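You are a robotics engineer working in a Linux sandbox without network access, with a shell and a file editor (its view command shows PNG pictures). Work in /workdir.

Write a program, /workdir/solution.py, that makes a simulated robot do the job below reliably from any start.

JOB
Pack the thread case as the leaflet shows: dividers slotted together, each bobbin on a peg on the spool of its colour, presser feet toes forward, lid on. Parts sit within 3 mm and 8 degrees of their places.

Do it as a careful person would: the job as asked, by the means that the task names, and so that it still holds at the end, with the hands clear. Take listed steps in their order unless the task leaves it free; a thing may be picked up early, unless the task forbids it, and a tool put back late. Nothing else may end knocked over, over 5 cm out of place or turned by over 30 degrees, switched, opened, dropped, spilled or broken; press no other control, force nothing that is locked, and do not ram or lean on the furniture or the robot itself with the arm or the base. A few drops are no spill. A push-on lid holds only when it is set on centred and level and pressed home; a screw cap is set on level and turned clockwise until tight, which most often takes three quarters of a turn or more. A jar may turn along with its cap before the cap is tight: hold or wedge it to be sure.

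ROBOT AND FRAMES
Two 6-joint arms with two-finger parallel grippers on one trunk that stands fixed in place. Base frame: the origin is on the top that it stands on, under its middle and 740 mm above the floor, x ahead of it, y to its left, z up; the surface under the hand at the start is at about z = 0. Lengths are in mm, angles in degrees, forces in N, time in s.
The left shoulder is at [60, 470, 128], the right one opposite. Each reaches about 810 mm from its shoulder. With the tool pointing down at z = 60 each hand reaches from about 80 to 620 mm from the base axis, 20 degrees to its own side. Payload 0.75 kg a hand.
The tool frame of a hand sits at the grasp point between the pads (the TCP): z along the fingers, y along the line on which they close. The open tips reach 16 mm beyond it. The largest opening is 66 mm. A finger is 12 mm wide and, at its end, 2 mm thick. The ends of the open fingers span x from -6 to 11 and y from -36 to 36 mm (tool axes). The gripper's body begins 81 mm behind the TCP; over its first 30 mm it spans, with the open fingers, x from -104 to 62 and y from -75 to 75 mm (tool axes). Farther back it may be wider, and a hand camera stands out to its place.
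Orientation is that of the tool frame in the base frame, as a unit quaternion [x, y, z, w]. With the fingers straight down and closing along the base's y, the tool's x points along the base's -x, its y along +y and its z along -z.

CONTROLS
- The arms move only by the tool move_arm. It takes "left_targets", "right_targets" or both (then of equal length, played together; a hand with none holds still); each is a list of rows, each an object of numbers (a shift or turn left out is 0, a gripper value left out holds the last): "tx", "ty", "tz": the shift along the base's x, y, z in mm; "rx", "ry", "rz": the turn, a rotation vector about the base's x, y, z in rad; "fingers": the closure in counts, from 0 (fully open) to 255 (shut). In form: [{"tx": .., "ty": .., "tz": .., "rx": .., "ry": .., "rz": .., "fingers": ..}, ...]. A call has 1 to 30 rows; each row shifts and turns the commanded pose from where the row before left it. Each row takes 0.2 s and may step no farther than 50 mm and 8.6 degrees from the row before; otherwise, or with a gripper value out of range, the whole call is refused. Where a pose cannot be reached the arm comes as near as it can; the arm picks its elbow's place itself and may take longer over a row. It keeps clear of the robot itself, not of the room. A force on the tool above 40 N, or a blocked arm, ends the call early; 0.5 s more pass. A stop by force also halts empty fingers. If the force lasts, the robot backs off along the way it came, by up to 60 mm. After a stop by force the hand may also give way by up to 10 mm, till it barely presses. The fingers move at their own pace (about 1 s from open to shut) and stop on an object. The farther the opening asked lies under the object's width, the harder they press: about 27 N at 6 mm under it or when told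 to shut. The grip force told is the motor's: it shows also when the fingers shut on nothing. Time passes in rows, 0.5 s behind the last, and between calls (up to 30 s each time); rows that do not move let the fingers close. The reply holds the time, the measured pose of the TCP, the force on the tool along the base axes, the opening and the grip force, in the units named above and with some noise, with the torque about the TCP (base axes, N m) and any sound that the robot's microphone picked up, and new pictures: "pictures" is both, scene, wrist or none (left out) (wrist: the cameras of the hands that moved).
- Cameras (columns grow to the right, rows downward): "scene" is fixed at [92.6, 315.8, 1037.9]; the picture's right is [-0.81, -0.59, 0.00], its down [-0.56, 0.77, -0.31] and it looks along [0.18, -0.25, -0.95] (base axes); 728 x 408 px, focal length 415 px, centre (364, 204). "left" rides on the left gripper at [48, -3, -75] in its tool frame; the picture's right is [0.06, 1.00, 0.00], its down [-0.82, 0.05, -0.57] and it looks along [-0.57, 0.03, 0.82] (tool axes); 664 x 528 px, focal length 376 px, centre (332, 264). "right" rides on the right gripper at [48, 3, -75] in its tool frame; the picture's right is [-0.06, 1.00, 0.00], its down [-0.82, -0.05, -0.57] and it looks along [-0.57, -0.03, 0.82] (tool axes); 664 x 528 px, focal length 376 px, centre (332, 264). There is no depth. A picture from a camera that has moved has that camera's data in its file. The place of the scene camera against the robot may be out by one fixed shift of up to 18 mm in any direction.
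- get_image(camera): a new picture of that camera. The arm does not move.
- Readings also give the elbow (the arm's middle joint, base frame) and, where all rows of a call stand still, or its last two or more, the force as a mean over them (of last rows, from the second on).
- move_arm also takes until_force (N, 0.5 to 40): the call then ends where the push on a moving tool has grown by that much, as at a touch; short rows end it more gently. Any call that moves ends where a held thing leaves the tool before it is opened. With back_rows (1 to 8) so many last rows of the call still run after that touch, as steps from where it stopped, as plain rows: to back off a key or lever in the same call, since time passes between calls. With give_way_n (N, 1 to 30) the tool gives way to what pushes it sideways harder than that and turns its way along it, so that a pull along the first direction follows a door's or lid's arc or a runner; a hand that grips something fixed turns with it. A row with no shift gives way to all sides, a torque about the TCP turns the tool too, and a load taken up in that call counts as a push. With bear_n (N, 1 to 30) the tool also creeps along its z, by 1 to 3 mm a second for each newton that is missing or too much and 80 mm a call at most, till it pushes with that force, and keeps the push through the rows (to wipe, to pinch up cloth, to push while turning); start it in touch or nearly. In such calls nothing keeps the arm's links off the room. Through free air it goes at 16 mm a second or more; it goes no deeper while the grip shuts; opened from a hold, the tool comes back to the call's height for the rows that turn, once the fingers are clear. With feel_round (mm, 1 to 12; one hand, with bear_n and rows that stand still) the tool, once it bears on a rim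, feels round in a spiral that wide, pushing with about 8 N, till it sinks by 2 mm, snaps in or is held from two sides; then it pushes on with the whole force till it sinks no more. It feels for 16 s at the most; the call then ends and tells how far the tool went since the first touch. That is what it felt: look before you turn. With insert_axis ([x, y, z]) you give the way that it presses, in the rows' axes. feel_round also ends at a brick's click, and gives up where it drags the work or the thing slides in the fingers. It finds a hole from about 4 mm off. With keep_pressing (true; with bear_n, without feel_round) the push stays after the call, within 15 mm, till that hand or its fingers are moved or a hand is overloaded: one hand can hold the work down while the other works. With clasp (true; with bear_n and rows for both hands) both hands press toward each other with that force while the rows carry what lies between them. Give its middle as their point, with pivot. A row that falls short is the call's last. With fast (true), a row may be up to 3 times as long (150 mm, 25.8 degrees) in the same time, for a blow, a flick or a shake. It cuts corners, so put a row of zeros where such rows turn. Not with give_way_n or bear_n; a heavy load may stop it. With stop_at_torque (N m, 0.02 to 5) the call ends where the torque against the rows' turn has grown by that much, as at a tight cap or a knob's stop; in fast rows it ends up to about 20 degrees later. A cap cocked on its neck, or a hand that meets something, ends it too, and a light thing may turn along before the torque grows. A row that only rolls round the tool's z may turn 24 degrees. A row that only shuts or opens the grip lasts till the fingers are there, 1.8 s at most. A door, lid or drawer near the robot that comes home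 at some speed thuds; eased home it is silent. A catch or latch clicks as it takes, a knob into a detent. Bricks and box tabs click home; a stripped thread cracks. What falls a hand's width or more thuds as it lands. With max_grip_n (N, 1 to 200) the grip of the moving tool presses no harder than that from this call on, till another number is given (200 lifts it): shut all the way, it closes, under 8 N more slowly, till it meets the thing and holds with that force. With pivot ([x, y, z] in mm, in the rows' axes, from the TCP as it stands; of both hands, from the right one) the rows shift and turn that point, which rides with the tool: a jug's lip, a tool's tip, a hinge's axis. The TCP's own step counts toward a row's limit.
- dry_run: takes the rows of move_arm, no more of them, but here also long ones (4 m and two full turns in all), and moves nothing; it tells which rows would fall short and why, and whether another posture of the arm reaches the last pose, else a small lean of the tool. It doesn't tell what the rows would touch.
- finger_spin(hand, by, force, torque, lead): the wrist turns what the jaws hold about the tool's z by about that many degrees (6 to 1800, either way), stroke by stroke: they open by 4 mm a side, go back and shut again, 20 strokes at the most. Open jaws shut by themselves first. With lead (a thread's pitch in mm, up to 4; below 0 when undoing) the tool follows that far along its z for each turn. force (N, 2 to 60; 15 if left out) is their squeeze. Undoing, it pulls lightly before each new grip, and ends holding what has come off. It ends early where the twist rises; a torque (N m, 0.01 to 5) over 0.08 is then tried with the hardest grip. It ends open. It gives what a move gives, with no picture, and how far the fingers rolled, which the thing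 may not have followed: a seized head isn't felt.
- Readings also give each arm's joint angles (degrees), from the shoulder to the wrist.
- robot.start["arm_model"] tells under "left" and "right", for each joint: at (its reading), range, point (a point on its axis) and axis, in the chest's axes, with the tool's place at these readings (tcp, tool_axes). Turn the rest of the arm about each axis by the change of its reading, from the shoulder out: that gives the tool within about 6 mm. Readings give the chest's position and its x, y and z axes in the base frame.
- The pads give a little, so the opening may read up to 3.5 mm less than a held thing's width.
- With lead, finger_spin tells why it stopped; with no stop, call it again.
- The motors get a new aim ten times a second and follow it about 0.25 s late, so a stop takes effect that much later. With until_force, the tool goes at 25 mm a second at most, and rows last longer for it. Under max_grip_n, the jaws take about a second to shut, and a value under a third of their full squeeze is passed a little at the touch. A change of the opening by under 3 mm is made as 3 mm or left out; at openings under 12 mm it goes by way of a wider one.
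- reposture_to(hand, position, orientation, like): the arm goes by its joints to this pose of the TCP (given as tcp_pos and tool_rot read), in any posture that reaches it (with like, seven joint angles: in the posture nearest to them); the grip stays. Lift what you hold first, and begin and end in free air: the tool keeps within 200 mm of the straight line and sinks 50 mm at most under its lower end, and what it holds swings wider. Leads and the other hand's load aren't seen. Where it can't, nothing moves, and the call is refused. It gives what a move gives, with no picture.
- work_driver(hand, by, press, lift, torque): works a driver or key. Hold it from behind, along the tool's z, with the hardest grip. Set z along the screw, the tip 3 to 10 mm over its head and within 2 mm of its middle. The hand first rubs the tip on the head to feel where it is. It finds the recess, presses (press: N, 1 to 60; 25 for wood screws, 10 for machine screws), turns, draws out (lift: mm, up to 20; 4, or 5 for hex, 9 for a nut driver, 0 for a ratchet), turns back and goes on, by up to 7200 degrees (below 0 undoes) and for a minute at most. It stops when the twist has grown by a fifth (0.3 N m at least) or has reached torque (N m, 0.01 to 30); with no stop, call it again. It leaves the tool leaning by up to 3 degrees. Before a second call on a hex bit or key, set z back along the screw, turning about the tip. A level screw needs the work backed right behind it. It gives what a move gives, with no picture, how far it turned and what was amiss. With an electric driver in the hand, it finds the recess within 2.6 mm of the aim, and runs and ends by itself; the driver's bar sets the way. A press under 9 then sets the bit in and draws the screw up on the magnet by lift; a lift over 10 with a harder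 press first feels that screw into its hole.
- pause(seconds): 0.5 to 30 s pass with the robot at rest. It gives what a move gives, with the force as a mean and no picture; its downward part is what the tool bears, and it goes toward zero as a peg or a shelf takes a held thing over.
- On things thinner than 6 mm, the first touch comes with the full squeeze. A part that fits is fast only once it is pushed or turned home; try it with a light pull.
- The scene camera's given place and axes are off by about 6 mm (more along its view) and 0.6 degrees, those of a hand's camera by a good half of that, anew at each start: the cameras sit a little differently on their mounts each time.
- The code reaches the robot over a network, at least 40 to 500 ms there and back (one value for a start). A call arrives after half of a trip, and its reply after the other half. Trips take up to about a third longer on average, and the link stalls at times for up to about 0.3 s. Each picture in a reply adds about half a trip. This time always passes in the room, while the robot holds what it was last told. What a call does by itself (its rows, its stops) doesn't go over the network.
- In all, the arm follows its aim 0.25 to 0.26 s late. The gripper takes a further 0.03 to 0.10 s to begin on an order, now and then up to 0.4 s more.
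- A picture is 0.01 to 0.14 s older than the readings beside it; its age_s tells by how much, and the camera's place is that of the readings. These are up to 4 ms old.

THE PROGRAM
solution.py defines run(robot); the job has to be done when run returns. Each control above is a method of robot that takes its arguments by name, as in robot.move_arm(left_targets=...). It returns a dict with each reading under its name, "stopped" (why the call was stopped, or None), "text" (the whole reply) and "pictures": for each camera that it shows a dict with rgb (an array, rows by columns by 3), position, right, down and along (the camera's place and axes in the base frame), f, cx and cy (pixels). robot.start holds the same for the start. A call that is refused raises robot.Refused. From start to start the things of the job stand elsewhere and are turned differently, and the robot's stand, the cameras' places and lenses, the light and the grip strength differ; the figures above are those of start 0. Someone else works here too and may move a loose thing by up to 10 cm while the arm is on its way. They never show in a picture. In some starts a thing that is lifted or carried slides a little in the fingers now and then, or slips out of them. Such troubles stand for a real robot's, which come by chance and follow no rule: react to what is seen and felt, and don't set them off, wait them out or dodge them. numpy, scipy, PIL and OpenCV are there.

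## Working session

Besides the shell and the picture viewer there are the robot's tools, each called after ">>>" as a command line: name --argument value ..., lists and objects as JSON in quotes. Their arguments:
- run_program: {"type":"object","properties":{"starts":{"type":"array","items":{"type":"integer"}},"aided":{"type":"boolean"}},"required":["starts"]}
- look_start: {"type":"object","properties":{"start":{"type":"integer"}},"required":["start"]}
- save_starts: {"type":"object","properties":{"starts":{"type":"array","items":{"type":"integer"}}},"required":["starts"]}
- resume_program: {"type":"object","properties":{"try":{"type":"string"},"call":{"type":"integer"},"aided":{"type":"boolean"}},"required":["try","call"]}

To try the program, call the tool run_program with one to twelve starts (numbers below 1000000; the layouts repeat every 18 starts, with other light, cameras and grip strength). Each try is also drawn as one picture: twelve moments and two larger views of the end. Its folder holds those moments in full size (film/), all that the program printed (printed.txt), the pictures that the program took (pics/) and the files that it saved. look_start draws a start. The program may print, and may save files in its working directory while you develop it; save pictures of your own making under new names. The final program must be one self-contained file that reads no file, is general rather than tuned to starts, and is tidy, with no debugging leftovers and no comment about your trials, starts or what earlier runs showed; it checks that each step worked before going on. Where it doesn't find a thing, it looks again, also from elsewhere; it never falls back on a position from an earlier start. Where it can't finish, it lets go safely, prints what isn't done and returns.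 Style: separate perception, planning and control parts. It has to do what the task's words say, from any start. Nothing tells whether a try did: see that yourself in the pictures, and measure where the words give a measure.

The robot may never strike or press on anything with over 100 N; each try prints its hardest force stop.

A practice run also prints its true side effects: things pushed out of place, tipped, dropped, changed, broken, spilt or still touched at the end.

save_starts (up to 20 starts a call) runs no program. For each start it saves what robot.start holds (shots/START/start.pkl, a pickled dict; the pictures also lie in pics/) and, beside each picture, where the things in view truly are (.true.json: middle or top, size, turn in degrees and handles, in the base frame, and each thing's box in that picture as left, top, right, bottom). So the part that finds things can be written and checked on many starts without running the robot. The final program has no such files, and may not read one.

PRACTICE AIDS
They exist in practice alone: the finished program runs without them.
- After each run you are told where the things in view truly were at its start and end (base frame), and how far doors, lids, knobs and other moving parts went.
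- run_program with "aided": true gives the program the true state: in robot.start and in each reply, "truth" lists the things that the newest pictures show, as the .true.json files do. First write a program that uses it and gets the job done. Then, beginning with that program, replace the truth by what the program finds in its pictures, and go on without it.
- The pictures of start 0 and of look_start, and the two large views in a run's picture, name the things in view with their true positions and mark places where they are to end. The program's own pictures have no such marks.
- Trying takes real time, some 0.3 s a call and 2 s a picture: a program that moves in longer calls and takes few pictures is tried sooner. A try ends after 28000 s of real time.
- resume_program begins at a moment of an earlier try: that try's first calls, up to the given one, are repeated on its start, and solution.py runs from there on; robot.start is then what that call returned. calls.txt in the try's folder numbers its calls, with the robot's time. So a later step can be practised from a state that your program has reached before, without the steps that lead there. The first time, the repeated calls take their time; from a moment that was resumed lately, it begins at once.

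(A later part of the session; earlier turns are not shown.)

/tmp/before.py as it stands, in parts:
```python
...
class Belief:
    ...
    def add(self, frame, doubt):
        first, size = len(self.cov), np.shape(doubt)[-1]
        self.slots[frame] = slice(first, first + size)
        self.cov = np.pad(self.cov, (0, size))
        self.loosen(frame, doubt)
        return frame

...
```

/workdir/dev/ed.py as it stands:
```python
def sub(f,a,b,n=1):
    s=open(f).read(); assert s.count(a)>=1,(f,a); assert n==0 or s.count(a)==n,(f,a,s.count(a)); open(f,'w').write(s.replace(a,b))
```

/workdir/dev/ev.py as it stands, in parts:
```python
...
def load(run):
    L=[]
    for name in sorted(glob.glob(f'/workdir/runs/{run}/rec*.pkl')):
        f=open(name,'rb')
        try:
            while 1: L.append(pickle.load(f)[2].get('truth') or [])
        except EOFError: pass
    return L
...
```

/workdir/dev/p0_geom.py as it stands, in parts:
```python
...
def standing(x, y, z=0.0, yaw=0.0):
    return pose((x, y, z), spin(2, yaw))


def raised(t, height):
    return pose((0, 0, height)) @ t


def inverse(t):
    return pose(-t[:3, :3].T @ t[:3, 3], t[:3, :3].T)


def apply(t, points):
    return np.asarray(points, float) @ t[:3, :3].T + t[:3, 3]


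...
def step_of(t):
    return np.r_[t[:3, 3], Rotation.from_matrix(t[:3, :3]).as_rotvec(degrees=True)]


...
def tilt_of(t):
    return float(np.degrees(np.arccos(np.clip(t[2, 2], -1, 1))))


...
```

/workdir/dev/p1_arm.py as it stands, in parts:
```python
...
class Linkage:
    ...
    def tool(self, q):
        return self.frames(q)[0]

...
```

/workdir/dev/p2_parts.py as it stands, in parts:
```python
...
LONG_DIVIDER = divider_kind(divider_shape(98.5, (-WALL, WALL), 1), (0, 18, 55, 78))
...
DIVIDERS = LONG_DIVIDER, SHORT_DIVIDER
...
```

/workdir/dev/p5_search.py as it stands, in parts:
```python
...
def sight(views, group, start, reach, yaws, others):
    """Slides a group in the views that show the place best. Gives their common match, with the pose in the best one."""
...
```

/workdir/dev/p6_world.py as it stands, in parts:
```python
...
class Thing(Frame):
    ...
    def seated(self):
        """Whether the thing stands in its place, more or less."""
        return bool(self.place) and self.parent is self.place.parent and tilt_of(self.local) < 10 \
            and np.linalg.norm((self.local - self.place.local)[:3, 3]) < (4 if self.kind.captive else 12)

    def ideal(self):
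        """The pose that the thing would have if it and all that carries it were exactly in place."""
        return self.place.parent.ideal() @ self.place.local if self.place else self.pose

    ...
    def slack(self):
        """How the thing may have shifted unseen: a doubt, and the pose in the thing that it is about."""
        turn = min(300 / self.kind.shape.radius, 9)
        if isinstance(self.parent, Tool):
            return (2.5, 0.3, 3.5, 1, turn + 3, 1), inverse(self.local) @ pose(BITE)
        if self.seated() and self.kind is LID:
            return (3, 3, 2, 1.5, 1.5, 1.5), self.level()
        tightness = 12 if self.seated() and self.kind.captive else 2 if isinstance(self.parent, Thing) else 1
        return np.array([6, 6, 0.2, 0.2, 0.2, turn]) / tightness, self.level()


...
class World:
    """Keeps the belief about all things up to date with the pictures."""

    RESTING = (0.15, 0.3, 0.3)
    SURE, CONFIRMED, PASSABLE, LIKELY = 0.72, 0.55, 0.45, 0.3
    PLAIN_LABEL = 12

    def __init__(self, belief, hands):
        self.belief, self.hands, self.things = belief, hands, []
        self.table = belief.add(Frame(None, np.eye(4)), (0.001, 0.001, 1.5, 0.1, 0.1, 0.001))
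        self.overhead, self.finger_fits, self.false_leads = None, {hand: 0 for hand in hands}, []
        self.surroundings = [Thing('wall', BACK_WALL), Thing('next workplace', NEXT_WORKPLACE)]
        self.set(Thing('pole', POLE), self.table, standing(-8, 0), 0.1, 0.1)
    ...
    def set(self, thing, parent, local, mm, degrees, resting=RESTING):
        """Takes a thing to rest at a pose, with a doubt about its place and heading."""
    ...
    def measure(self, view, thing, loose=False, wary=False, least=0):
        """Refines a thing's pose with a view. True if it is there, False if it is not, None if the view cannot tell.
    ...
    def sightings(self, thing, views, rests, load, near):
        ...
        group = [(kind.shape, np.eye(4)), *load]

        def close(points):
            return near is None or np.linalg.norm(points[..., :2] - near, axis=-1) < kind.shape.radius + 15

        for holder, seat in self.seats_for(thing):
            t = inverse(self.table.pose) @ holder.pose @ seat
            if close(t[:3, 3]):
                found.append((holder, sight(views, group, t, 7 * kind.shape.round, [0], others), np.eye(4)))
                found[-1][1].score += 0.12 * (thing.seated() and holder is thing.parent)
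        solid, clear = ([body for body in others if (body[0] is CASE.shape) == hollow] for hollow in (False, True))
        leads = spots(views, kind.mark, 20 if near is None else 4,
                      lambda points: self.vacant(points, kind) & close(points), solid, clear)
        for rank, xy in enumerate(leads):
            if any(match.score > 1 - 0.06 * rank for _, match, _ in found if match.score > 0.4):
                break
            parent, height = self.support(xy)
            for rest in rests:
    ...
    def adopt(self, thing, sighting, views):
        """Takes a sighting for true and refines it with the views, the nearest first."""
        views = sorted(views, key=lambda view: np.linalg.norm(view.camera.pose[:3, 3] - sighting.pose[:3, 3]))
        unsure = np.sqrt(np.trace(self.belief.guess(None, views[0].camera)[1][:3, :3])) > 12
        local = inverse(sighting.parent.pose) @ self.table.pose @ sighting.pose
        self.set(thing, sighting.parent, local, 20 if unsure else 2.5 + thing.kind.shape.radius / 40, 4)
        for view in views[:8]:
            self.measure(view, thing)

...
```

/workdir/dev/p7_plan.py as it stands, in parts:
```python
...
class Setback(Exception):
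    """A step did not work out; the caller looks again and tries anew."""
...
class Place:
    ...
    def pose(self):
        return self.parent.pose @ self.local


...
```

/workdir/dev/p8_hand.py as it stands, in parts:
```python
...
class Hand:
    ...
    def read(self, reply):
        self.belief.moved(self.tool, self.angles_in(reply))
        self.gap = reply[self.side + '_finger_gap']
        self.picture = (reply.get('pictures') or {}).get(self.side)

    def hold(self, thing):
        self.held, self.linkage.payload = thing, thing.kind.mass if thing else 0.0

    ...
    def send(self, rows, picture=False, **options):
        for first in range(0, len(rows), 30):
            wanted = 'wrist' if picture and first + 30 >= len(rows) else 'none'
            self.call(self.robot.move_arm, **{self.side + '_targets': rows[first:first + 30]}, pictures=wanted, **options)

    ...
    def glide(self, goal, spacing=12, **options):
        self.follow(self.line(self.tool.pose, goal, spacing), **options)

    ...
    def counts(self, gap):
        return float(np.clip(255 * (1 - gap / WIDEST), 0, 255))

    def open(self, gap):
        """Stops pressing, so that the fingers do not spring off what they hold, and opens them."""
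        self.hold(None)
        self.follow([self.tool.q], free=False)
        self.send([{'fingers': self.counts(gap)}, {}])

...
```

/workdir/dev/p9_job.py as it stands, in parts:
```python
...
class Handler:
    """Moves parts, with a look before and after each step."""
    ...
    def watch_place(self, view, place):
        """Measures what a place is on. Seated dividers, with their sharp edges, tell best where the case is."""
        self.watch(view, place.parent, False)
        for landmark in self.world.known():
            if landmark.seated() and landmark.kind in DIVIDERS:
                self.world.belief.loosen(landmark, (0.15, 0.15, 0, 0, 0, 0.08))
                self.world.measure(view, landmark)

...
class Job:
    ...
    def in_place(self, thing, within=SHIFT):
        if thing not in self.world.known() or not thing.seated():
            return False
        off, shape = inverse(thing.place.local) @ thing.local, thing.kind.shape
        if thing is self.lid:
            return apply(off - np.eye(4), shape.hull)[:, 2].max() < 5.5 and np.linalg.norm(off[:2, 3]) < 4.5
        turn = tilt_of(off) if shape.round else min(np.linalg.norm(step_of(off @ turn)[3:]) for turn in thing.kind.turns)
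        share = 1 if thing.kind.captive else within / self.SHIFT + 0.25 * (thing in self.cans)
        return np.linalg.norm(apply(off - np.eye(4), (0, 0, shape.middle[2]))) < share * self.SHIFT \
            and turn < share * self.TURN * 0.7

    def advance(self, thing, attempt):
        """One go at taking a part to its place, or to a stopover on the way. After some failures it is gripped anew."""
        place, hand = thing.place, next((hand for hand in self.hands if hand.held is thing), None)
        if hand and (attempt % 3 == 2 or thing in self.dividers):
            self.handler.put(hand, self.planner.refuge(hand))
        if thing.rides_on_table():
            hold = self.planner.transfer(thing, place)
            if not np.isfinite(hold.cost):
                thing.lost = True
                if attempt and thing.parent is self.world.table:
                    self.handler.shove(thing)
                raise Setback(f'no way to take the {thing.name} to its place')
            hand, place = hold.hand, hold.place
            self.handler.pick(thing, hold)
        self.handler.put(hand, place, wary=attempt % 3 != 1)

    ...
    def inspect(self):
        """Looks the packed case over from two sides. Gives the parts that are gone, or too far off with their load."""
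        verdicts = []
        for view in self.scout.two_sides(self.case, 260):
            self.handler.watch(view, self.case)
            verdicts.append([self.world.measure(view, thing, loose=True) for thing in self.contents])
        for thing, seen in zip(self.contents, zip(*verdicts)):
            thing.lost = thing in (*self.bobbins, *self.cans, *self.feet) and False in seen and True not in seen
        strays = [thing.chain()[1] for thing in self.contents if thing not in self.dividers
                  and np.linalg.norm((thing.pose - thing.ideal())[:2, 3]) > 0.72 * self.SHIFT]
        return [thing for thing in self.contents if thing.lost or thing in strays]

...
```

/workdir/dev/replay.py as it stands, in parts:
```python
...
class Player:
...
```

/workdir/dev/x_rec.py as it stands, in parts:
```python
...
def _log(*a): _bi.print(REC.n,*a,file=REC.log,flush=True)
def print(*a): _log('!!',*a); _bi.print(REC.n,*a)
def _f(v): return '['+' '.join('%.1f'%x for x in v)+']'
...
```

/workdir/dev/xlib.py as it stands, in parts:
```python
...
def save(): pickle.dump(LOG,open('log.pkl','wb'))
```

>>> run_program --starts '[5012]' --aided true

```text
start 5012: the program ran to its end; ended at 151 s after 63 calls; force stops 0; side effects: none; picture: runs/032_start5012/film.png
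truly, at the start (base frame, mm): thread case middle [293.0, -7.0, 15.0], turned -93.0 degrees; long divider middle [463.0, 302.0, 22.0], turned -99.0 degrees; short divider middle [384.0, 314.0, 22.0], turned -99.0 degrees; short divider middle [423.0, 308.0, 22.0], turned -99.0 degrees; red spool middle [402.0, 166.0, 29.0], turned 99.0 degrees; bobbin peg middle [416.0, 73.0, 29.0], turned -85.0 degrees; red bobbin middle [230.0, 203.0, 30.0], turned -108.0 degrees; teal spool middle [150.0, -72.0, 29.0], turned -88.0 degrees; bobbin peg middle [398.0, -100.0, 19.0], turned 28.0 degrees; teal bobbin middle [266.0, 313.0, 30.0], turned -108.0 degrees; purple spool middle [271.0, 390.0, 29.0], turned 109.0 degrees; bobbin peg middle [132.0, 5.0, 19.0], turned -84.0 degrees; purple bobbin middle [248.0, 258.0, 30.0], turned -108.0 degrees; foot block middle [58.0, -313.0, 19.0], turned -101.0 degrees; gold presser foot middle [239.0, -172.0, 19.0], turned 122.0 degrees; white presser foot middle [207.0, -246.0, 19.0], turned -164.0 degrees
truly, at the end (base frame, mm): thread case middle [293.0, -9.0, 15.0], turned -94.0 degrees; long divider middle [294.0, -9.0, 18.0], turned -94.0 degrees; short divider middle [384.0, 314.0, 22.0], turned -99.0 degrees; short divider middle [423.0, 308.0, 22.0], turned -99.0 degrees; red spool middle [402.0, 166.0, 29.0], turned 99.0 degrees; bobbin peg middle [416.0, 73.0, 29.0], turned -85.0 degrees; red bobbin middle [230.0, 203.0, 30.0], turned -108.0 degrees; teal spool middle [150.0, -72.0, 29.0], turned -88.0 degrees; bobbin peg middle [398.0, -100.0, 19.0], turned 28.0 degrees; teal bobbin middle [266.0, 313.0, 30.0], turned -108.0 degrees; purple spool middle [271.0, 390.0, 29.0], turned 109.0 degrees; bobbin peg middle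 [132.0, 5.0, 19.0], turned -84.0 degrees; purple bobbin middle [248.0, 258.0, 30.0], turned -108.0 degrees; foot block middle [58.0, -313.0, 19.0], turned -101.0 degrees; gold presser foot middle [239.0, -172.0, 19.0], turned 122.0 degrees; white presser foot middle [207.0, -246.0, 19.0], turned -164.0 degrees
63 Not in place: short divider, short divider, red spool, teal spool, purple spool, peg, peg, peg, red bobbin, teal bobbin, purple bobbin, foot block, oil bottle, pin tin, gold foot, white foot, black foot, lid
63 pics 40 cpu 76 real 187 MB 227
```

```bash
cd /workdir/dev; sed -n '84,162p' x_rec.py | cut -c1-230; cat build.py
```

```text
_wrap(Job,'bring',None,_save)
def _off(th): o=inverse(th.place.pose)@th.pose; return _f(np.r_[apply(o-np.eye(4),(0,0,th.kind.shape.middle[2])),tilt_of(o),wrap(yaw_of(o),360/len(th.kind.turns))*(not th.kind.shape.round)])
_wrap(Job,'inspect',lambda J,r,b:_log('INSPECT',*['%s%s'%(t.name[0]+t.name.split()[-1][:2],_f((t.pose-t.ideal())[:2,3])) for t in J.contents],[t.name for t in r]))
import os as _os
_ONLY={}; _bring=Job.bring
def _b2(J,th,pl):
    if _re.search(_ONLY.get(_os.getcwd().split('start')[-1],''),th.name): return _bring(J,th,pl)
    th.place=pl; Job.inspect=lambda J:[]
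Job.bring=_b2
_RESUME=None; _T0=_time.time()
_wrap(World,'find',lambda W,r,b,th,views,*a,**k:_log('find',th.name,len(views),'%.2f'%r,[(round(float(s.score),2),*s.pose[:2,3].round().astype(int).tolist(),round(tilt_of(s.pose))) for s in sorted(_FOUND,key=lambda s:-s.score)[:1 
_wrap(Handler,'pick',lambda H,r,b,th,h:_log(' picked gap %.1f'%h.hand.gap,_f(step_of(h.grasp@th.local))),
      lambda H,th,h:_log('PICK',th.name,h.hand.side,'cost %.1f'%h.cost,_f(th.pose[:3,3]),'grip',_f(h.grip.point),h.grip.yaw,'lean %.0f'%(180-tilt_of(th.pose@h.grasp)),'to',getattr(h.place.parent,'name','table')))
_wrap(Handler,'put',lambda H,r,th,hand,pl,**k:_log(' put off',_f(np.r_[(inverse(pl.pose)@th.pose)[:3,3],tilt_of(inverse(pl.pose)@th.pose),wrap(yaw_of(inverse(pl.pose)@th.pose),360/len(th.kind.turns))])),lambda H,hand,pl,**k:hand.h
def _g1(h,r,b,goal,*a,**k):
    if k.get('free') is False: _log('   g miss',_f((h.tool.pose-goal)[:3,3]),'F',_f(REC.last[h.side+'_ft_force']))
_wrap(Hand,'glide',_g1)
_wrap(Hand,'settle',lambda h,r,n,goal,P,*w:_log('   settle',REC.n-n,*[_f(x) for x in apply(h.tool.pose-goal,P)]),lambda h,*a:REC.n)
# ---- events for the shadow replay
def _things(J): return [J.case,J.lid,J.leaflet,J.block,*J.cans,*J.dividers,*J.pegs,*J.spools,*J.bobbins,*J.feet,*J.holders,J.world.table,J.world,J.handler,J.world.belief,*J.hands,J.world.things[0],J]
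_EV=dict(f=None,depth=0,views=0)
def _event(cls,name):
    f=getattr(cls,name)
    def g(self,*a,**k):
        if _EV['f'] and not _EV['depth']:
            ids={id(o):i for i,o in enumerate(_things(JOB))}
            class P(_pk.Pickler):
                def persistent_id(s,o): return ('view',o.tag) if isinstance(o,View) else 'Place' if o is Place else ids.get(id(o))
            P(_EV['f']).dump((REC.n,self,name,() if name in('read','overhead_view') else a,k,[t.lost for t in _things(JOB)[:24]],[t.place for t in _things(JOB)[:24]])); _EV['f'].flush()
        _EV['depth']+=1
        try: r=f(self,*a,**k)
        finally: _EV['depth']-=1
        if name.endswith('_view'): r.tag=REC.n
        return r
    setattr(cls,name,g)
for _c,_ns in ((Hand,'read hold'),(World,'hand_view overhead_view kept discard measure find take_up set jostled set_down square_up'),(Handler,'watch watch_both watch_place check'),(Belief,'attach')):
    for _n in _ns.split():
        if hasattr(_c,_n): _event(_c,_n)
_wrap(World,'face_case',lambda W,r,b,*a:_log('LABEL %.0f'%r))
_wrap(Descent,'passes',lambda D,r,b,lip,aside,w:r or w or _log('   peck failed',_f(aside)))
_wrap(Planner,'opening',lambda P,r,b,h:_log('   opening +%.0f'%(r-h.gap)))
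_survey,_run=surveyed_job,run
def surveyed_job(robot):
    global JOB
    JOB=_load(_RESUME) if _RESUME else _survey(robot)
    if not hasattr(JOB.world,'surroundings'): JOB.world.set(Thing('next',NEXT_WORKPLACE),JOB.leaflet,np.eye(4),.1,.1)
    if REC.live: _EV['f']=open('events.pkl','wb')
    return JOB
_fill=Job.fill
def _f2(J,things,spots):
    done=[t for t in things if _RESUME and J.in_place(t)]
    left=[s for s in spots if not any(t.place.parent is s[0] and np.allclose(t.place.local,s[1]) for t in done)]
    if left: _fill(J,[t for t in things if t not in done],left)
Job.fill=_f2
def _lid_truth(J):
    if not REC.last.get('truth') or not J.lid.seated(): return
    for h in J.hands: J.scout.park(h); h.snap()
    h=J.hands[0]; J.scout.parked.discard(h); eye=J.world.overhead.pose[:3,3]
    for x,y in ((-110,60),(110,60),(-70,90),(70,90),(0,120),(-150,0)):
        with contextlib.suppress(Setback):
            p=apply(J.case.pose,(x,y,60)); p=p+(eye-p)*.3
            h.follow(J.planner.route(h,J.planner.within_reach(h,heading(p-(0,0,100),-60,0)),h.gap))
            T={t['name']:t for t in REC.get_image(camera='scene')['truth']}
            if any('lid' in k for k in T): break
    _log('TRUTH',len(T),{k:[t[a] for a in ('centre','yaw','tilt','foot_top_z')] for k,t in T.items() if 'lid' in k or 'tin' in k or 'case' in k})
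_wrap(Job,'wind_up',None,_lid_truth)
def run(robot):
    global REC
    REC=_Rec(robot)
    try: _run(REC)
    except EOFError: raise
    except Exception: print(' | '.join(l.strip() for l in _tb.format_exc().splitlines() if l.strip(' ^~'))[-330:]); _log(_tb.format_exc())
    import resource as _rs
    print('pics',REC.pics,'cpu %.0f'%_time.process_time(),'real %d'%(_time.time()-_T0),'MB',_rs.getrusage(0).ru_maxrss//1000)
# usage: build.py [tail ...]  -> writes ../solution.py (parts + optional dev tails)
import glob,sys
src=''.join(open(f).read() for f in sorted(glob.glob('/workdir/dev/p[0-9]_*.py')))
for t in sys.argv[1:2]: src+='\n\n'+open(f'/workdir/dev/{t}.py').read()
only=dict(a.split('=') for a in sys.argv if '=' in a); sys.argv=[a for a in sys.argv if '=' not in a]
if only: src+='_ONLY=%r\n'%only
if len(sys.argv)>2: src+='_RESUME=%r\n'%('/workdir/runs/%s/ck%03d.pkl'%(sys.argv[2],int(sys.argv[3])))
compile(src,'solution.py','exec')
open('/workdir/solution.py','w').write(src); print(len(src.splitlines()),'lines')
```

>>> resume_program --try "031_start5012" --call 32 --aided true

```text
start 5012: the program ran to its end; ended at 974 s after 211 calls; force stops 0; side effects: none; picture: runs/033_start5012/film.png
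truly, at the start (base frame, mm): thread case middle [293.0, -7.0, 15.0], turned -93.0 degrees; long divider middle [463.0, 302.0, 22.0], turned -99.0 degrees; short divider middle [384.0, 314.0, 22.0], turned -99.0 degrees; short divider middle [423.0, 308.0, 22.0], turned -99.0 degrees; red spool middle [402.0, 166.0, 29.0], turned 99.0 degrees; bobbin peg middle [416.0, 73.0, 29.0], turned -85.0 degrees; red bobbin middle [230.0, 203.0, 30.0], turned -108.0 degrees; teal spool middle [150.0, -72.0, 29.0], turned -88.0 degrees; bobbin peg middle [398.0, -100.0, 19.0], turned 28.0 degrees; teal bobbin middle [266.0, 313.0, 30.0], turned -108.0 degrees; purple spool middle [271.0, 390.0, 29.0], turned 109.0 degrees; bobbin peg middle [132.0, 5.0, 19.0], turned -84.0 degrees; purple bobbin middle [248.0, 258.0, 30.0], turned -108.0 degrees; foot block middle [58.0, -313.0, 19.0], turned -101.0 degrees; gold presser foot middle [239.0, -172.0, 19.0], turned 122.0 degrees; white presser foot middle [207.0, -246.0, 19.0], turned -164.0 degrees
truly, at the end (base frame, mm): thread case middle [293.0, -7.0, 15.0], turned -93.0 degrees; long divider middle [453.0, 298.0, 20.0], turned -99.0 degrees; short divider middle [382.0, 314.0, 22.0], turned -99.0 degrees; short divider middle [422.0, 308.0, 22.0], turned -99.0 degrees; red spool middle [402.0, 166.0, 29.0], turned 99.0 degrees; bobbin peg middle [416.0, 73.0, 29.0], turned -85.0 degrees; red bobbin middle [230.0, 203.0, 30.0], turned -108.0 degrees; teal spool middle [150.0, -72.0, 29.0], turned -88.0 degrees; bobbin peg middle [398.0, -100.0, 19.0], turned 28.0 degrees; teal bobbin middle [266.0, 313.0, 30.0], turned -108.0 degrees; purple spool middle [271.0, 390.0, 29.0], turned 109.0 degrees; bobbin peg middle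 [132.0, 5.0, 19.0], turned -84.0 degrees; purple bobbin middle [248.0, 258.0, 30.0], turned -108.0 degrees; foot block middle [58.0, -313.0, 19.0], turned -101.0 degrees; gold presser foot middle [239.0, -172.0, 19.0], turned 122.0 degrees; white presser foot middle [207.0, -246.0, 19.0], turned -164.0 degrees
48 no way to take the long divider to its place
68 the long divider is not to be found
87 the long divider is not to be found
106 the long divider is not to be found
113 no way to take the long divider to its place
138 the long divider is not to be found
153 no way to take the long divider to its place
176 the long divider is not to be found
180 the long divider is not where it was
207 the long divider is not where it was
210 the long divider could not be put in its place
211 Not in place: long divider, short divider, short divider, red spool, teal spool, purple spool, peg, peg, peg, red bobbin, teal bobbin, purple bobbin, foot block, oil bottle, pin tin, gold foot, white foot, black foot, lid
211 pics 159 cpu 447 real 1050 MB 306
```

```bash
cd /workdir/dev; grep "find long" ../runs/033_start5012/log.txt | head -8 | cut -c1-150; cat > t.py <<'E'
import ev
from PIL import Image
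T=ev.load('033_start5012'); last=None
for n,t in enumerate(T):
    for x in t:
        if x['name']=='long divider':
            v=(x['centre'],x['yaw'],x['tilt'],x['foot_top_z'])
            if v!=last: print(n,v); last=v
R='/workdir/runs/031_start5012/pics/'
M=Image.new('RGB',(1328,528)); M.paste(Image.open(R+'053_left.png'),(0,0)); M.paste(Image.open(R+'054_left.png'),(664,0)); M.save('/workdir/v/a.png')
E
python t.py
```

```text
21 find long divider 15 0.00 []
21 find long divider 15 0.00 []
23 find long divider 16 0.00 []
27 find long divider 20 0.00 []
32 find long divider 24 0.00 []
36 find long divider 27 0.00 []
40 find long divider 30 0.00 []
43 find long divider 1 0.00 []
0 ([466.0, 297.0, 30.0], -97.0, 0, [18.0, 42.0])
115 ([453.0, 298.0, 20.0], -99.0, 90, [18.0, 22.0])
```

View /workdir/v/a.png

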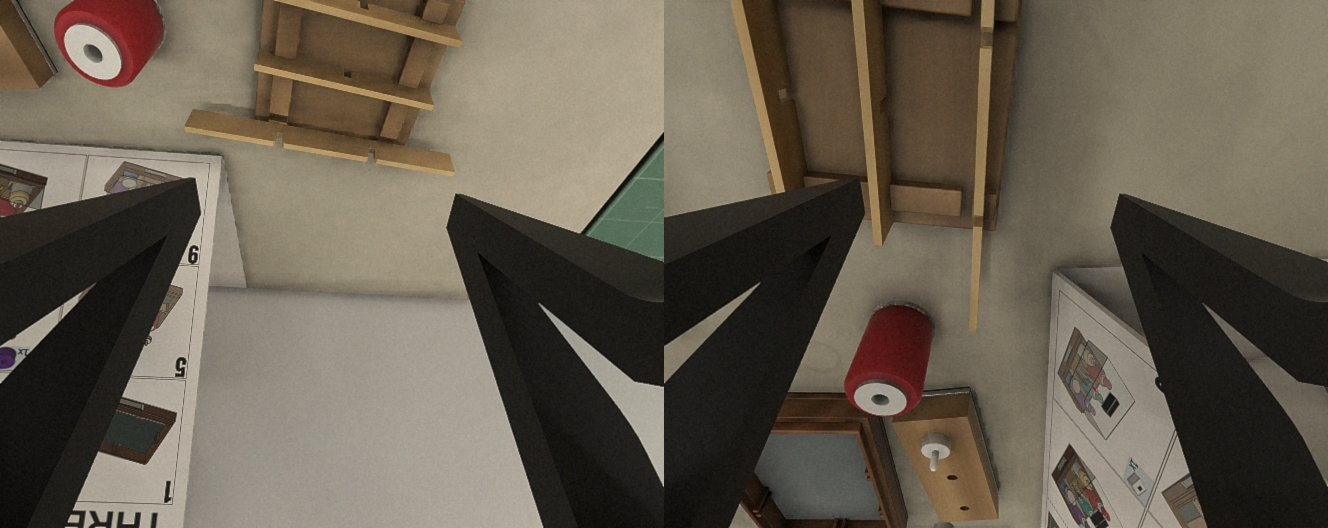

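```bash
cd /workdir/dev; grep -n "^def slide" -A52 p5_search.py; grep -n "^def planar_steps" -A6 p*.py; grep -n "def put" -B1 -A14 p4_belief.py;  grep -n "def loosen" -A8 p4_belief.py
```

```text
179:def slide(view, table, group, start, reach, yaws, others):
180-    """The best match of a group in a view, shifted from a pose on the table and turned near one of the yaws."""
181-    radius = max(np.linalg.norm(apply(local, shape.hull)[:, :2], axis=1).max() for shape, local in group)
182-    others = [(shape, table @ t) for shape, t in others]
183-
184-    def refine(t, rounds, count, among):
185-        stencil = Stencil(view, group, table @ t, table[:3, 2], among, count)
186-        for span, ticks, turn in rounds:
187-            poses = t @ planar_steps(span, ticks, turn)
188-            match, weight = stencil.scores(table @ poses)
189-            best = np.argmax((match + 0.2) * (weight / (weight.max() + 1e-6)) ** 0.25)
190-            t = poses[best]
191-        return Match(match[best], weight[best], t, [(view, table)])
192-
193-    if not reach:
194-        return refine(start, [(1.5, 5, 0)], 900, others)
195-    fine = np.clip(radius / 6, 2.5, 14)
196-    turn = 0 if len(group) == 1 and group[0][0].round and tilt_of(group[0][1]) < 1 else 7
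197-    coarse = [(reach, int(reach / fine) * 2 + 3, 0), (fine / 2, 3, turn)]
198-    found = sorted((refine(start @ standing(0, 0, 0, yaw), coarse, 80 + 2 * radius, ()) for yaw in yaws),
199-                   key=lambda m: -m.score)
200-    found = [refine(match.pose, [(fine / share, 3, turn * 2 / share) for share in (2, 3, 5)], 400, ()) for match in found[:3]]
201-    return max((refine(match.pose, [(fine / 8, 3, turn / 4)], 400, others) for match in found), key=lambda m: m.score)
202-
203-
204-@functools.lru_cache(200)
205-def planar_steps(span, ticks, turn):
206-    shifts = np.linspace(-span, span, ticks)
207-    return np.array([standing(x, y, 0, yaw) for yaw in np.unique([-turn, 0, turn]) for x in shifts for y in shifts])
208-
209-
210-def sight(views, group, start, reach, yaws, others):
211-    """Slides a group in the views that show the place best. Gives their common match, with the pose in the best one."""
212-    shape, local = group[0]
213-    middle = apply(start @ local, shape.middle)
214-
215-    def worth(view, table):
216-        seen = apply(table, middle + (shape.radius + 5) * SPOKES)
217-        blocked = cast_all([(other, table @ t) for other, t in others], seen / seen[:, 2:])[0] < seen[:, 2] - 25
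218-        return (view.shows(seen) & ~blocked).mean() ** 3 * view.f / np.linalg.norm(seen[0])
219-
220-    worths = [worth(*view) for view in views]
221-    views = [views[i] for i in np.argsort(worths)[::-1][:4] if worths[i] > 0.02]
222-    if not views:
223-        return Match(-1, 0, start, [])
224-    found = [slide(*views[0], group, start, reach, yaws, others)]
225-    if found[0].score > 0 or found[0].weight < 3:
226-        found += [slide(*view, group, found[0].pose, min(reach, 3), [0], others) for view in views[1:]]
227-    weight = sum(match.weight for match in found)
228-    return Match(sum(match.score * match.weight for match in found) / (weight + 3), weight, found[0].pose, views)
229-
230-
231-def outline_match(match, shape, rest, others):
p5_search.py:205:def planar_steps(span, ticks, turn):
p5_search.py-206-    shifts = np.linspace(-span, span, ticks)
p5_search.py-207-    return np.array([standing(x, y, 0, yaw) for yaw in np.unique([-turn, 0, turn]) for x in shifts for y in shifts])
p5_search.py-208-
p5_search.py-209-
p5_search.py-210-def sight(views, group, start, reach, yaws, others):
p5_search.py-211-    """Slides a group in the views that show the place best. Gives their common match, with the pose in the best one."""
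160-
161:    def put(self, frame, parent, local, doubt, about=None):
162-        """Forgets what was known of a frame and sets it at a pose in a parent."""
163-        if frame in self.slots:
164-            self.remove(frame)
165-        frame.parent, frame.local = parent, local
166-        self.loosen(self.add(frame, np.zeros(6)), doubt, about)
167-
168-    def moved(self, tool, q):
169-        """New readings: the passing errors fade with the way that each joint went."""
170-        kept = np.exp(-np.abs(q - tool.q) / 4 - 0.3 * (np.abs(q - tool.q).max() > 0.15))
171-        rows = np.arange(len(self.cov))[self.slots[tool]][12:18]
172-        self.cov[rows] *= kept[:, None]
173-        self.cov[:, rows] *= kept
174-        self.cov[rows, rows] += (1 - kept ** 2) * tool.PASSING ** 2
175-        self.cov[rows - 12, rows - 12] += tool.DRIFT ** 2 * np.abs(q - tool.q)
97:    def loosen(self, frame, doubt, about=None):
98-        """Adds doubt (a value for each unknown, or rows of joint steps), in the frame's own axes or those of a pose in it."""
99-        slot, steps = self.slots[frame], np.diag(doubt) if np.ndim(doubt) == 1 else doubt
100-        steps = steps if about is None else steps @ carry_step(about).T
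101-        self.cov[slot, slot] += steps.T @ steps
102-
103-    def in_base(self, frame):
104-        if frame is None:
105-            return np.eye(4), np.zeros((6, len(self.cov)))
```

```bash
cd /workdir/dev; cat > t.py <<'E'
from ed import sub
f='p6_world.py'
sub(f,'''        tightness = 12 if self.seated() and self.kind.captive else 2 if isinstance(self.parent, Thing) else 1
''','''        snug = self.seated() and self.kind.captive and self.kind is not LONG_DIVIDER
        tightness = 12 if snug else 2 if isinstance(self.parent, Thing) else 1
''')
sub(f,'''    def ideal(self):
''','''    def astray(self):
        """Whether this is a divider that has got away. It may stand beside a slot or on top of it."""
        return self.lost and self.handled and self.kind in DIVIDERS

    def ideal(self):
''')
sub(f,'''                found.append((holder, sight(views, group, t, 7 * kind.shape.round, [0], others), np.eye(4)))
''','''                reach = 12 if thing.astray() else 7 * kind.shape.round
                found.append((holder, sight(views, group, t, reach, [0], others), np.eye(4)))
''')
sub(f,'''        self.set(thing, sighting.parent, local, 20 if unsure else 2.5 + thing.kind.shape.radius / 40, 4)
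''','''        self.set(thing, sighting.parent, local, 20 if unsure else 2.5 + thing.kind.shape.radius / 40, 4,
                 self.PERCHED if thing.astray() else self.RESTING)
''')
sub(f,"    RESTING = (0.15, 0.3, 0.3)\n","    RESTING, PERCHED = (0.15, 0.3, 0.3), (6, 1.5, 1.5)\n")
f='p9_job.py'
sub(f,"if landmark.seated() and landmark.kind in DIVIDERS:","if landmark.seated() and landmark.kind in DIVIDERS and landmark.place is not place:")
sub(f,"verdicts.append([self.world.measure(view, thing, loose=True) for thing in self.contents])","verdicts.append([self.world.measure(view, thing, loose=thing not in self.dividers) for thing in self.contents])")
sub(f,'''        turn = tilt_of(off) if shape.round''','''        if thing in self.dividers:
            return min(np.abs(apply(off @ turn - np.eye(4), thing.kind.sole)).max() for turn in thing.kind.turns) < 3.5
        turn = tilt_of(off) if shape.round''')
sub(f,"if attempt and thing.parent is self.world.table:","if attempt and thing.parent is self.world.table and not thing.kind.long:")
E
python t.py; cat > x_fault_tail.py <<'E'

_G=np.random.default_rng(int(_os.getcwd().split('start')[-1])); _DONE=set()
_pick=Handler.pick
def _p3(H,th,hold):
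    _pick(H,th,hold)
    if th.kind in DIVIDERS and th.name not in _DONE and hold.place is th.place:
        _DONE.add(th.name); h=hold.hand; d=standing(_G.uniform(-8,8),_G.choice([-1,1])*_G.uniform(3,6),_G.uniform(-16,-12),_G.uniform(-2,2))
        h.glide(th.pose@d@inverse(th.local),free=False); h.send([{'fingers':h.counts(14)},{},{}]); _log('FAULT drop',_f(step_of(d)))
        h.glide(raised(h.tool.pose,70)); raise Setback('test drop')
Handler.pick=_p3
_lower=Handler.lower
def _l3(H,D,wary):
    if D.kind is LONG_DIVIDER and D.final and 'aside' not in _DONE:
        turn=D.turn; s=_G.choice([-1,1],2); D.turn=standing(0,4.9*s[0],0,2.9*s[1])@turn; _log('FAULT aside',s)
        _lower(H,D,wary); D.turn=turn; _DONE.add('aside'); print('test aside')
    else: _lower(H,D,wary)
Handler.lower=_l3
class _All(dict):
    def get(s,k,d): return 'divider'
_ONLY=_All()
E
cat x_rec.py x_fault_tail.py > x_fault.py; python build.py x_fault
```

```text
2712 lines
```

>>> run_program --starts '[170,163,165,175]' --aided true

```text
start 170: the program ran to its end; ended at 476 s after 134 calls; force stops 0; side effects: none; picture: runs/034_start170/film.png
truly, at the start (base frame, mm): thread case middle [293.0, -7.0, 15.0], turned -93.0 degrees; long divider middle [463.0, 302.0, 22.0], turned -99.0 degrees; short divider middle [384.0, 314.0, 22.0], turned -99.0 degrees; short divider middle [423.0, 308.0, 22.0], turned -99.0 degrees; red spool middle [402.0, 166.0, 29.0], turned 99.0 degrees; bobbin peg middle [416.0, 73.0, 29.0], turned -85.0 degrees; red bobbin middle [230.0, 203.0, 30.0], turned -108.0 degrees; teal spool middle [150.0, -72.0, 29.0], turned -88.0 degrees; bobbin peg middle [398.0, -100.0, 19.0], turned 28.0 degrees; teal bobbin middle [266.0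, 313.0, 30.0], turned -108.0 degrees; purple spool middle [271.0, 390.0, 29.0], turned 109.0 degrees; bobbin peg middle [132.0, 5.0, 19.0], turned -84.0 degrees; purple bobbin middle [248.0, 258.0, 30.0], turned -108.0 degrees; foot block middle [58.0, -313.0, 19.0], turned -101.0 degrees; gold presser foot middle [239.0, -172.0, 19.0], turned 122.0 degrees; white presser foot middle [207.0, -246.0, 19.0], turned -164.0 degrees
truly, at the end (base frame, mm): thread case middle [292.0, -6.0, 15.0], turned -93.0 degrees; long divider middle [292.0, -6.0, 18.0], turned -93.0 degrees; short divider middle [381.0, 314.0, 22.0], turned -99.0 degrees; short divider middle [412.0, 316.0, 20.0], turned -99.0 degrees; red spool middle [402.0, 166.0, 29.0], turned 99.0 degrees; bobbin peg middle [416.0, 73.0, 29.0], turned -85.0 degrees; red bobbin middle [230.0, 203.0, 30.0], turned -108.0 degrees; teal spool middle [150.0, -72.0, 29.0], turned -88.0 degrees; bobbin peg middle [398.0, -100.0, 19.0], turned 28.0 degrees; teal bobbin middle [266.0, 313.0, 30.0], turned -108.0 degrees; purple spool middle [271.0, 390.0, 29.0], turned 109.0 degrees; bobbin peg middle [132.0, 5.0, 19.0], turned -84.0 degrees; purple bobbin middle [248.0, 258.0, 30.0], turned -108.0 degrees; foot block middle [58.0, -313.0, 19.0], turned -101.0 degrees; gold presser foot middle [239.0, -172.0, 19.0], turned 122.0 degrees; white presser foot middle [207.0, -246.0, 19.0], turned -164.0 degrees
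31 test drop
52 test aside
88 test drop
113 the short divider is not to be found
117 no way to take the short divider to its place
119 no way to take the short divider to its place
121 no way to take the short divider to its place
123 no way to take the short divider to its place
125 no way to take the short divider to its place
127 no way to take the short divider to its place
129 no way to take the short divider to its place
131 no way to take the short divider to its place
133 the short divider could not be put in its place
134 Not in place: short divider, short divider, red spool, teal spool, purple spool, peg, peg, peg, red bobbin, teal bobbin, purple bobbin, foot block, oil bottle, pin tin, gold foot, white foot, black foot, lid
134 pics 74 cpu 201 real 601 MB 228

start 163: the program ran to its end; ended at 451 s after 124 calls; force stops 0; side effects: none; picture: runs/034_start163/film.png
truly, at the start (base frame, mm): thread case middle [210.0, -29.0, 15.0], turned 2.0 degrees; long divider middle [518.0, 230.0, 22.0], turned -90.0 degrees; short divider middle [438.0, 230.0, 22.0], turned -90.0 degrees; short divider middle [478.0, 230.0, 22.0], turned -90.0 degrees; red spool middle [432.0, 358.0, 29.0], turned -46.0 degrees; bobbin peg middle [380.0, 136.0, 19.0], turned -13.0 degrees; red bobbin middle [150.0, 103.0, 30.0], turned -100.0 degrees; teal spool middle [419.0, 57.0, 29.0], turned 124.0 degrees; bobbin peg middle [275.0, -253.0, 19.0], turned 5.0 degrees; teal bobbin middle [170.0, 218.0, 30.0], turned -100.0 degrees; purple spool middle [325.0, 194.0, 29.0], turned 161.0 degrees; bobbin peg middle [498.0, 102.0, 19.0], turned -11.0 degrees; purple bobbin middle [160.0, 160.0, 30.0], turned -100.0 degrees; foot block middle [341.0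, -227.0, 19.0], turned 176.0 degrees; gold presser foot middle [199.0, -253.0, 19.0], turned 107.0 degrees; white presser foot middle [299.0, -351.0, 19.0], turned 162.0 degrees
truly, at the end (base frame, mm): thread case middle [209.0, -29.0, 15.0], turned 2.0 degrees; long divider middle [209.0, -29.0, 18.0], turned -178.0 degrees; short divider middle [402.0, 234.0, 2.0], turned -91.0 degrees; short divider middle [472.0, 230.0, 22.0], turned -90.0 degrees; red spool middle [432.0, 358.0, 29.0], turned -46.0 degrees; bobbin peg middle [380.0, 136.0, 19.0], turned -13.0 degrees; teal spool middle [419.0, 57.0, 29.0], turned 124.0 degrees; bobbin peg middle [275.0, -253.0, 19.0], turned 5.0 degrees; purple spool middle [325.0, 194.0, 29.0], turned 161.0 degrees; bobbin peg middle [498.0, 102.0, 19.0], turned -11.0 degrees; foot block middle [341.0, -227.0, 19.0], turned 176.0 degrees; gold presser foot middle [199.0, -253.0, 19.0], turned 107.0 degrees; white presser foot middle [299.0, -351.0, 19.0], turned 162.0 degrees; black presser foot middle [406.0, -51.0, 19.0], turned 0.0 degrees; oil bottle middle [234.0, -308.0, 39.0], turned 90.0 degrees; pin tin middle [318.0, -151.0, 23.0], turned -88.0 degrees
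32 test drop
66 test aside
101 test drop
105 no way to take the short divider to its place
107 no way to take the short divider to its place
109 no way to take the short divider to its place
111 no way to take the short divider to its place
113 no way to take the short divider to its place
115 no way to take the short divider to its place
117 no way to take the short divider to its place
119 no way to take the short divider to its place
121 no way to take the short divider to its place
123 the short divider could not be put in its place
124 Not in place: short divider, short divider, red spool, teal spool, purple spool, peg, peg, peg, red bobbin, teal bobbin, purple bobbin, foot block, oil bottle, pin tin, gold foot, white foot, black foot, lid
124 pics 67 cpu 184 real 560 MB 224

start 165: the program ran to its end; ended at 630 s after 164 calls; force stops 0; side effects: none; picture: runs/034_start165/film.png
truly, at the start (base frame, mm): thread case middle [376.0, 26.0, 15.0], turned 89.0 degrees; long divider middle [518.0, 330.0, 22.0], turned -90.0 degrees; short divider middle [438.0, 330.0, 22.0], turned -90.0 degrees; short divider middle [478.0, 330.0, 22.0], turned -90.0 degrees; red spool middle [470.0, 450.0, 29.0], turned 65.0 degrees; bobbin peg middle [255.0, 165.0, 19.0], turned -120.0 degrees; red bobbin middle [174.0, 191.0, 30.0], turned -65.0 degrees; teal spool middle [329.0, 271.0, 29.0], turned -123.0 degrees; bobbin peg middle [496.0, 61.0, 29.0], turned -94.0 degrees; teal bobbin middle [125.0, 296.0, 30.0], turned -65.0 degrees; purple spool middle [369.0, 424.0, 29.0], turned 79.0 degrees; bobbin peg middle [506.0, 187.0, 19.0], turned -152.0 degrees; purple bobbin middle [149.0, 243.0, 30.0], turned -65.0 degrees; foot block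 middle [44.0, -164.0, 19.0], turned -165.0 degrees; gold presser foot middle [253.0, -111.0, 19.0], turned 173.0 degrees; white presser foot middle [260.0, 63.0, 19.0], turned 148.0 degrees
truly, at the end (base frame, mm): thread case middle [376.0, 26.0, 15.0], turned 89.0 degrees; long divider middle [514.0, 329.0, 20.0], turned -87.0 degrees; short divider middle [434.0, 326.0, 22.0], turned -88.0 degrees; short divider middle [474.0, 328.0, 22.0], turned -88.0 degrees; red spool middle [470.0, 450.0, 29.0], turned 65.0 degrees; bobbin peg middle [255.0, 165.0, 19.0], turned -120.0 degrees; red bobbin middle [174.0, 191.0, 30.0], turned -65.0 degrees; teal spool middle [329.0, 271.0, 29.0], turned -123.0 degrees; bobbin peg middle [496.0, 61.0, 29.0], turned -94.0 degrees; teal bobbin middle [125.0, 296.0, 30.0], turned -65.0 degrees; purple spool middle [369.0, 424.0, 29.0], turned 79.0 degrees; bobbin peg middle [506.0, 187.0, 19.0], turned -152.0 degrees; purple bobbin middle [149.0, 243.0, 30.0], turned -65.0 degrees; foot block middle [44.0, -164.0, 19.0], turned -165.0 degrees; gold presser foot middle [253.0, -111.0, 19.0], turned 173.0 degrees; white presser foot middle [260.0, 63.0, 19.0], turned 148.0 degrees
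32 test drop
59 the long divider is not where it was
85 the long divider is not where it was
90 the long divider is not where it was
96 the long divider is not where it was
118 the fingers did not close well on the long divider
131 the fingers did not close well on the long divider
142 the fingers did not close well on the long divider
155 the fingers did not close well on the long divider
159 the long divider is not where it was
163 the long divider could not be put in its place
164 Not in place: long divider, short divider, short divider, red spool, teal spool, purple spool, peg, peg, peg, red bobbin, teal bobbin, purple bobbin, foot block, oil bottle, pin tin, gold foot, white foot, black foot, lid
164 pics 97 cpu 288 real 756 MB 243

start 175: the program ran to its end; ended at 477 s after 146 calls; force stops 0; side effects: none; picture: runs/034_start175/film.png
truly, at the start (base frame, mm): thread case middle [276.0, 51.0, 15.0], turned -29.0 degrees; long divider middle [455.0, 338.0, 22.0], turned -119.0 degrees; short divider middle [385.0, 377.0, 22.0], turned -119.0 degrees; short divider middle [420.0, 358.0, 22.0], turned -119.0 degrees; red spool middle [486.0, 200.0, 29.0], turned -64.0 degrees; bobbin peg middle [419.0, 127.0, 10.0], turned -90.0 degrees; red bobbin middle [292.0, 233.0, 30.0], turned -87.0 degrees; teal spool middle [585.0, 360.0, 29.0], turned -177.0 degrees; bobbin peg middle [387.0, -94.0, 19.0], turned 143.0 degrees; teal bobbin middle [285.0, 348.0, 30.0], turned -87.0 degrees; purple spool middle [99.0, 322.0, 29.0], turned -116.0 degrees; bobbin peg middle [442.0, -70.0, 19.0], turned -141.0 degrees; purple bobbin middle [288.0, 290.0, 30.0], turned -87.0 degrees; foot block middle [174.0, -301.0, 19.0], turned -119.0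 degrees; gold presser foot middle [198.0, -147.0, 19.0], turned -110.0 degrees; white presser foot middle [358.0, -146.0, 19.0], turned -83.0 degrees
truly, at the end (base frame, mm): thread case middle [273.0, 51.0, 15.0], turned -29.0 degrees; long divider middle [273.0, 51.0, 18.0], turned 151.0 degrees; short divider middle [384.0, 377.0, 22.0], turned -119.0 degrees; short divider middle [427.0, 351.0, 20.0], turned -119.0 degrees; red spool middle [486.0, 200.0, 29.0], turned -64.0 degrees; bobbin peg middle [419.0, 127.0, 10.0], turned -90.0 degrees; red bobbin middle [292.0, 233.0, 30.0], turned -87.0 degrees; teal spool middle [585.0, 360.0, 29.0], turned -177.0 degrees; bobbin peg middle [387.0, -94.0, 19.0], turned 143.0 degrees; teal bobbin middle [285.0, 348.0, 30.0], turned -87.0 degrees; purple spool middle [99.0, 322.0, 29.0], turned -116.0 degrees; bobbin peg middle [442.0, -70.0, 19.0], turned -141.0 degrees; purple bobbin middle [288.0, 290.0, 30.0], turned -87.0 degrees; foot block middle [174.0, -301.0, 19.0], turned -119.0 degrees; gold presser foot middle [198.0, -147.0, 19.0], turned -110.0 degrees; white presser foot middle [358.0, -146.0, 19.0], turned -83.0 degrees
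35 test drop
56 test aside
90 test drop
106 no way to take the short divider to its place
126 the short divider is not to be found
130 the short divider is not where it was
132 no way to take the short divider to its place
135 no way to take the short divider to its place
137 no way to take the short divider to its place
139 no way to take the short divider to its place
141 no way to take the short divider to its place
143 no way to take the short divider to its place
145 the short divider could not be put in its place
146 Not in place: short divider, short divider, red spool, teal spool, purple spool, peg, peg, peg, red bobbin, teal bobbin, purple bobbin, foot block, oil bottle, pin tin, gold foot, white foot, black foot, lid
146 pics 83 cpu 203 real 601 MB 232
```

```bash
cd /workdir/dev; mkdir -p ../bak/k; cp p[0-9]_*.py ../bak/k/; cat > t.py <<'E'
import glob,re,numpy as np
from replay import Player
for r in sorted(glob.glob('/workdir/runs/0*_start*/log.txt')):
    log=open(r).read(); run=r.split('/')[-2]
    for m in re.finditer(r'(\d+) +STOPPED stopped in row (\d+) \((\w+)[^\n]*left the tool',log):
        pk=re.findall(r'PICK (.*?) (?:left|right) cost [\d.]+ \[(\S+) (\S+)',log[:m.start()])[-1]
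        nx=re.search(r'PICK (.*?) (?:left|right) cost [\d.]+ \[(\S+) (\S+) (\S+)\]',log[m.end():]); fs=re.findall(r'find .*?\[\(([^)]*)\)',log[m.end():m.end()+nx.start()])
        try: L=Player(run).L; n=int(m[1]); d=np.round(np.array(L[n][2][m[3]+'_tcp_pos'])-L[n-1][2][m[3]+'_tcp_pos']); snd=re.findall(r'sound[^\n]*',L[n][2]['text'])
        except Exception: d=snd=''
        print(run[:3],run[9:],pk[0],'row',m[2],d,'moved %.0f'%np.hypot(float(nx[2])-float(pk[1]),float(nx[3])-float(pk[2])),len(fs),fs[-1:],snd)
E
python t.py; cat > t.py <<'E'
import ev
for run in ('034_start165',):
  T=ev.load(run); last=None
  for n,t in enumerate(T[:100]):
    for x in t:
        if x['name']=='long divider' and n>28:
            v=(x['centre'],x['yaw'],x['tilt'])
            if v!=last: print(n,v); last=v
E
python t.py; ./lg 034_start165 33 59 | cut -c1-110 | tail -22
```

```text
019 43 foot block row 3 [ 1. -1. 62.] moved 1 2 ['0.73, 304, 65, 0'] []
022 84 red spool row 5 [ 1. -0. 31.] moved 1 2 ['1.06, 239, 248, 0'] []
022 86 teal spool row 5 [-28. -26.  82.] moved 13 2 ['1.06, 461, 171, 0'] []
022 88 red spool row 5 [-2.  1. 30.] moved 2 2 ['1.04, 267, 505, 0'] []
022 88 lid row 5 [ 0.  1. 34.] moved 2 2 ['0.92, 393, -188, 0'] []
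024 109 teal spool row 12 [-212.  -51.   46.] moved 216 2 ['0.73, 217, 5, 0'] []
024 112 black foot row 5 [-1. -0. 30.] moved 8 2 ['0.68, 255, -178, 0'] []
029 129 oil bottle row 5 [10.  4. 79.] moved 28 2 ['0.84, 222, -46, 90'] []
029 129 black foot row 4 [14. 12. 85.] moved 27 2 ['1.01, 250, -304, 93'] []
030 127 foot block row 5 [-4.  7. 79.] moved 11 2 ['1.07, 339, -220, 0'] []
030 137 lid row 5 [-13.  27. 141.] moved 15 2 ['1.07, 462, -408, 0'] []
29 ([518.0, 330.0, 50.0], -90.0, 1)
30 ([522.0, 329.0, 37.0], -89.0, 1)
31 ([519.0, 329.0, 30.0], -89.0, 11)
32 ([508.0, 329.0, 20.0], -90.0, 90)
37 find long divider 1 .47 [(.47, 522, 342, 0), (.47, 522, 342, 0), (.37, 524, 328, 0)]
38 find long divider 1 00 [(.47, 505, 330, 0), (.47, 505, 330, 0), (.45, 506, 330, 0)]
40 find long divider 2 .43 [(.43, 520, 335, 0), (.43, 520, 335, 0), (.39, 524, 328, 0)]
41 find long divider 1 00 [(.54, 515, 330, 0), (.54, 515, 330, 0), (.52, 514, 321, 0)]
41 find long divider 2 .44 [(.44, 520, 343, 0), (.44, 520, 343, 0), (.39, 524, 328, 0)]
42 find long divider 1 00 [(.35, 516, 324, 0), (.35, 516, 324, 0), (.3, 515, 329, 0)]
42 find long divider 2 .44 [(.44, 520, 348, 0), (.44, 520, 348, 0), (.39, 524, 328, 0)]
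43 find long divider 1 00 [(.15, 498, 339, 0), (.15, 498, 339, 0)]
47 find long divider 6 .40 [(.4, 521, 368, 0), (.4, 521, 368, 0), (.34, 524, 328, 0)]
48 find long divider 1 00 [(.4, 515, 333, 0), (.4, 515, 333, 0), (.33, 517, 361, 0)]
48 find long divider 6 .34 [(.34, 524, 328, 0), (.34, 524, 328, 0), (.29, 521, 368, 0)]
49 find long divider 1 00 [(.44, 490, 334, 0), (.44, 490, 334, 0), (.43, 504, 420, 90)]
49 find long divider 6 .37 [(.37, 518, 295, 4), (.37, 518, 295, 4), (.34, 519, 295, 0)]
50 find long divider 1 00 [(.35, 512, 337, 0), (.35, 512, 337, 0)]
55 find long divider 10 .38 [(.38, 521, 313, 7), (.38, 521, 313, 7), (.37, 521, 311, 0)]
57 find long divider 1 00 [(.31, 509, 331, 9), (.31, 509, 331, 9), (.27, 503, 406, 0)]
57 find long divider 10 .34 [(.34, 523, 296, 9), (.34, 523, 296, 9), (.29, 519, 296, 0)]
58 find long divider 1 .58 [(.58, 501, 333, 11), (.58, 501, 333, 11), (.41, 508, 336, 0)]
58 PICK long divider left cost .2 [501.3 332.9 12.3] grip [0 0 14.0] 0 lean 12 to case
59 m rack .38 .62 w20 [-1.3 -2.7 -2.3 -.3 .2 -.4]
59 m long divider False .28 05 w26 
59 !! the long divider is not where it was
```

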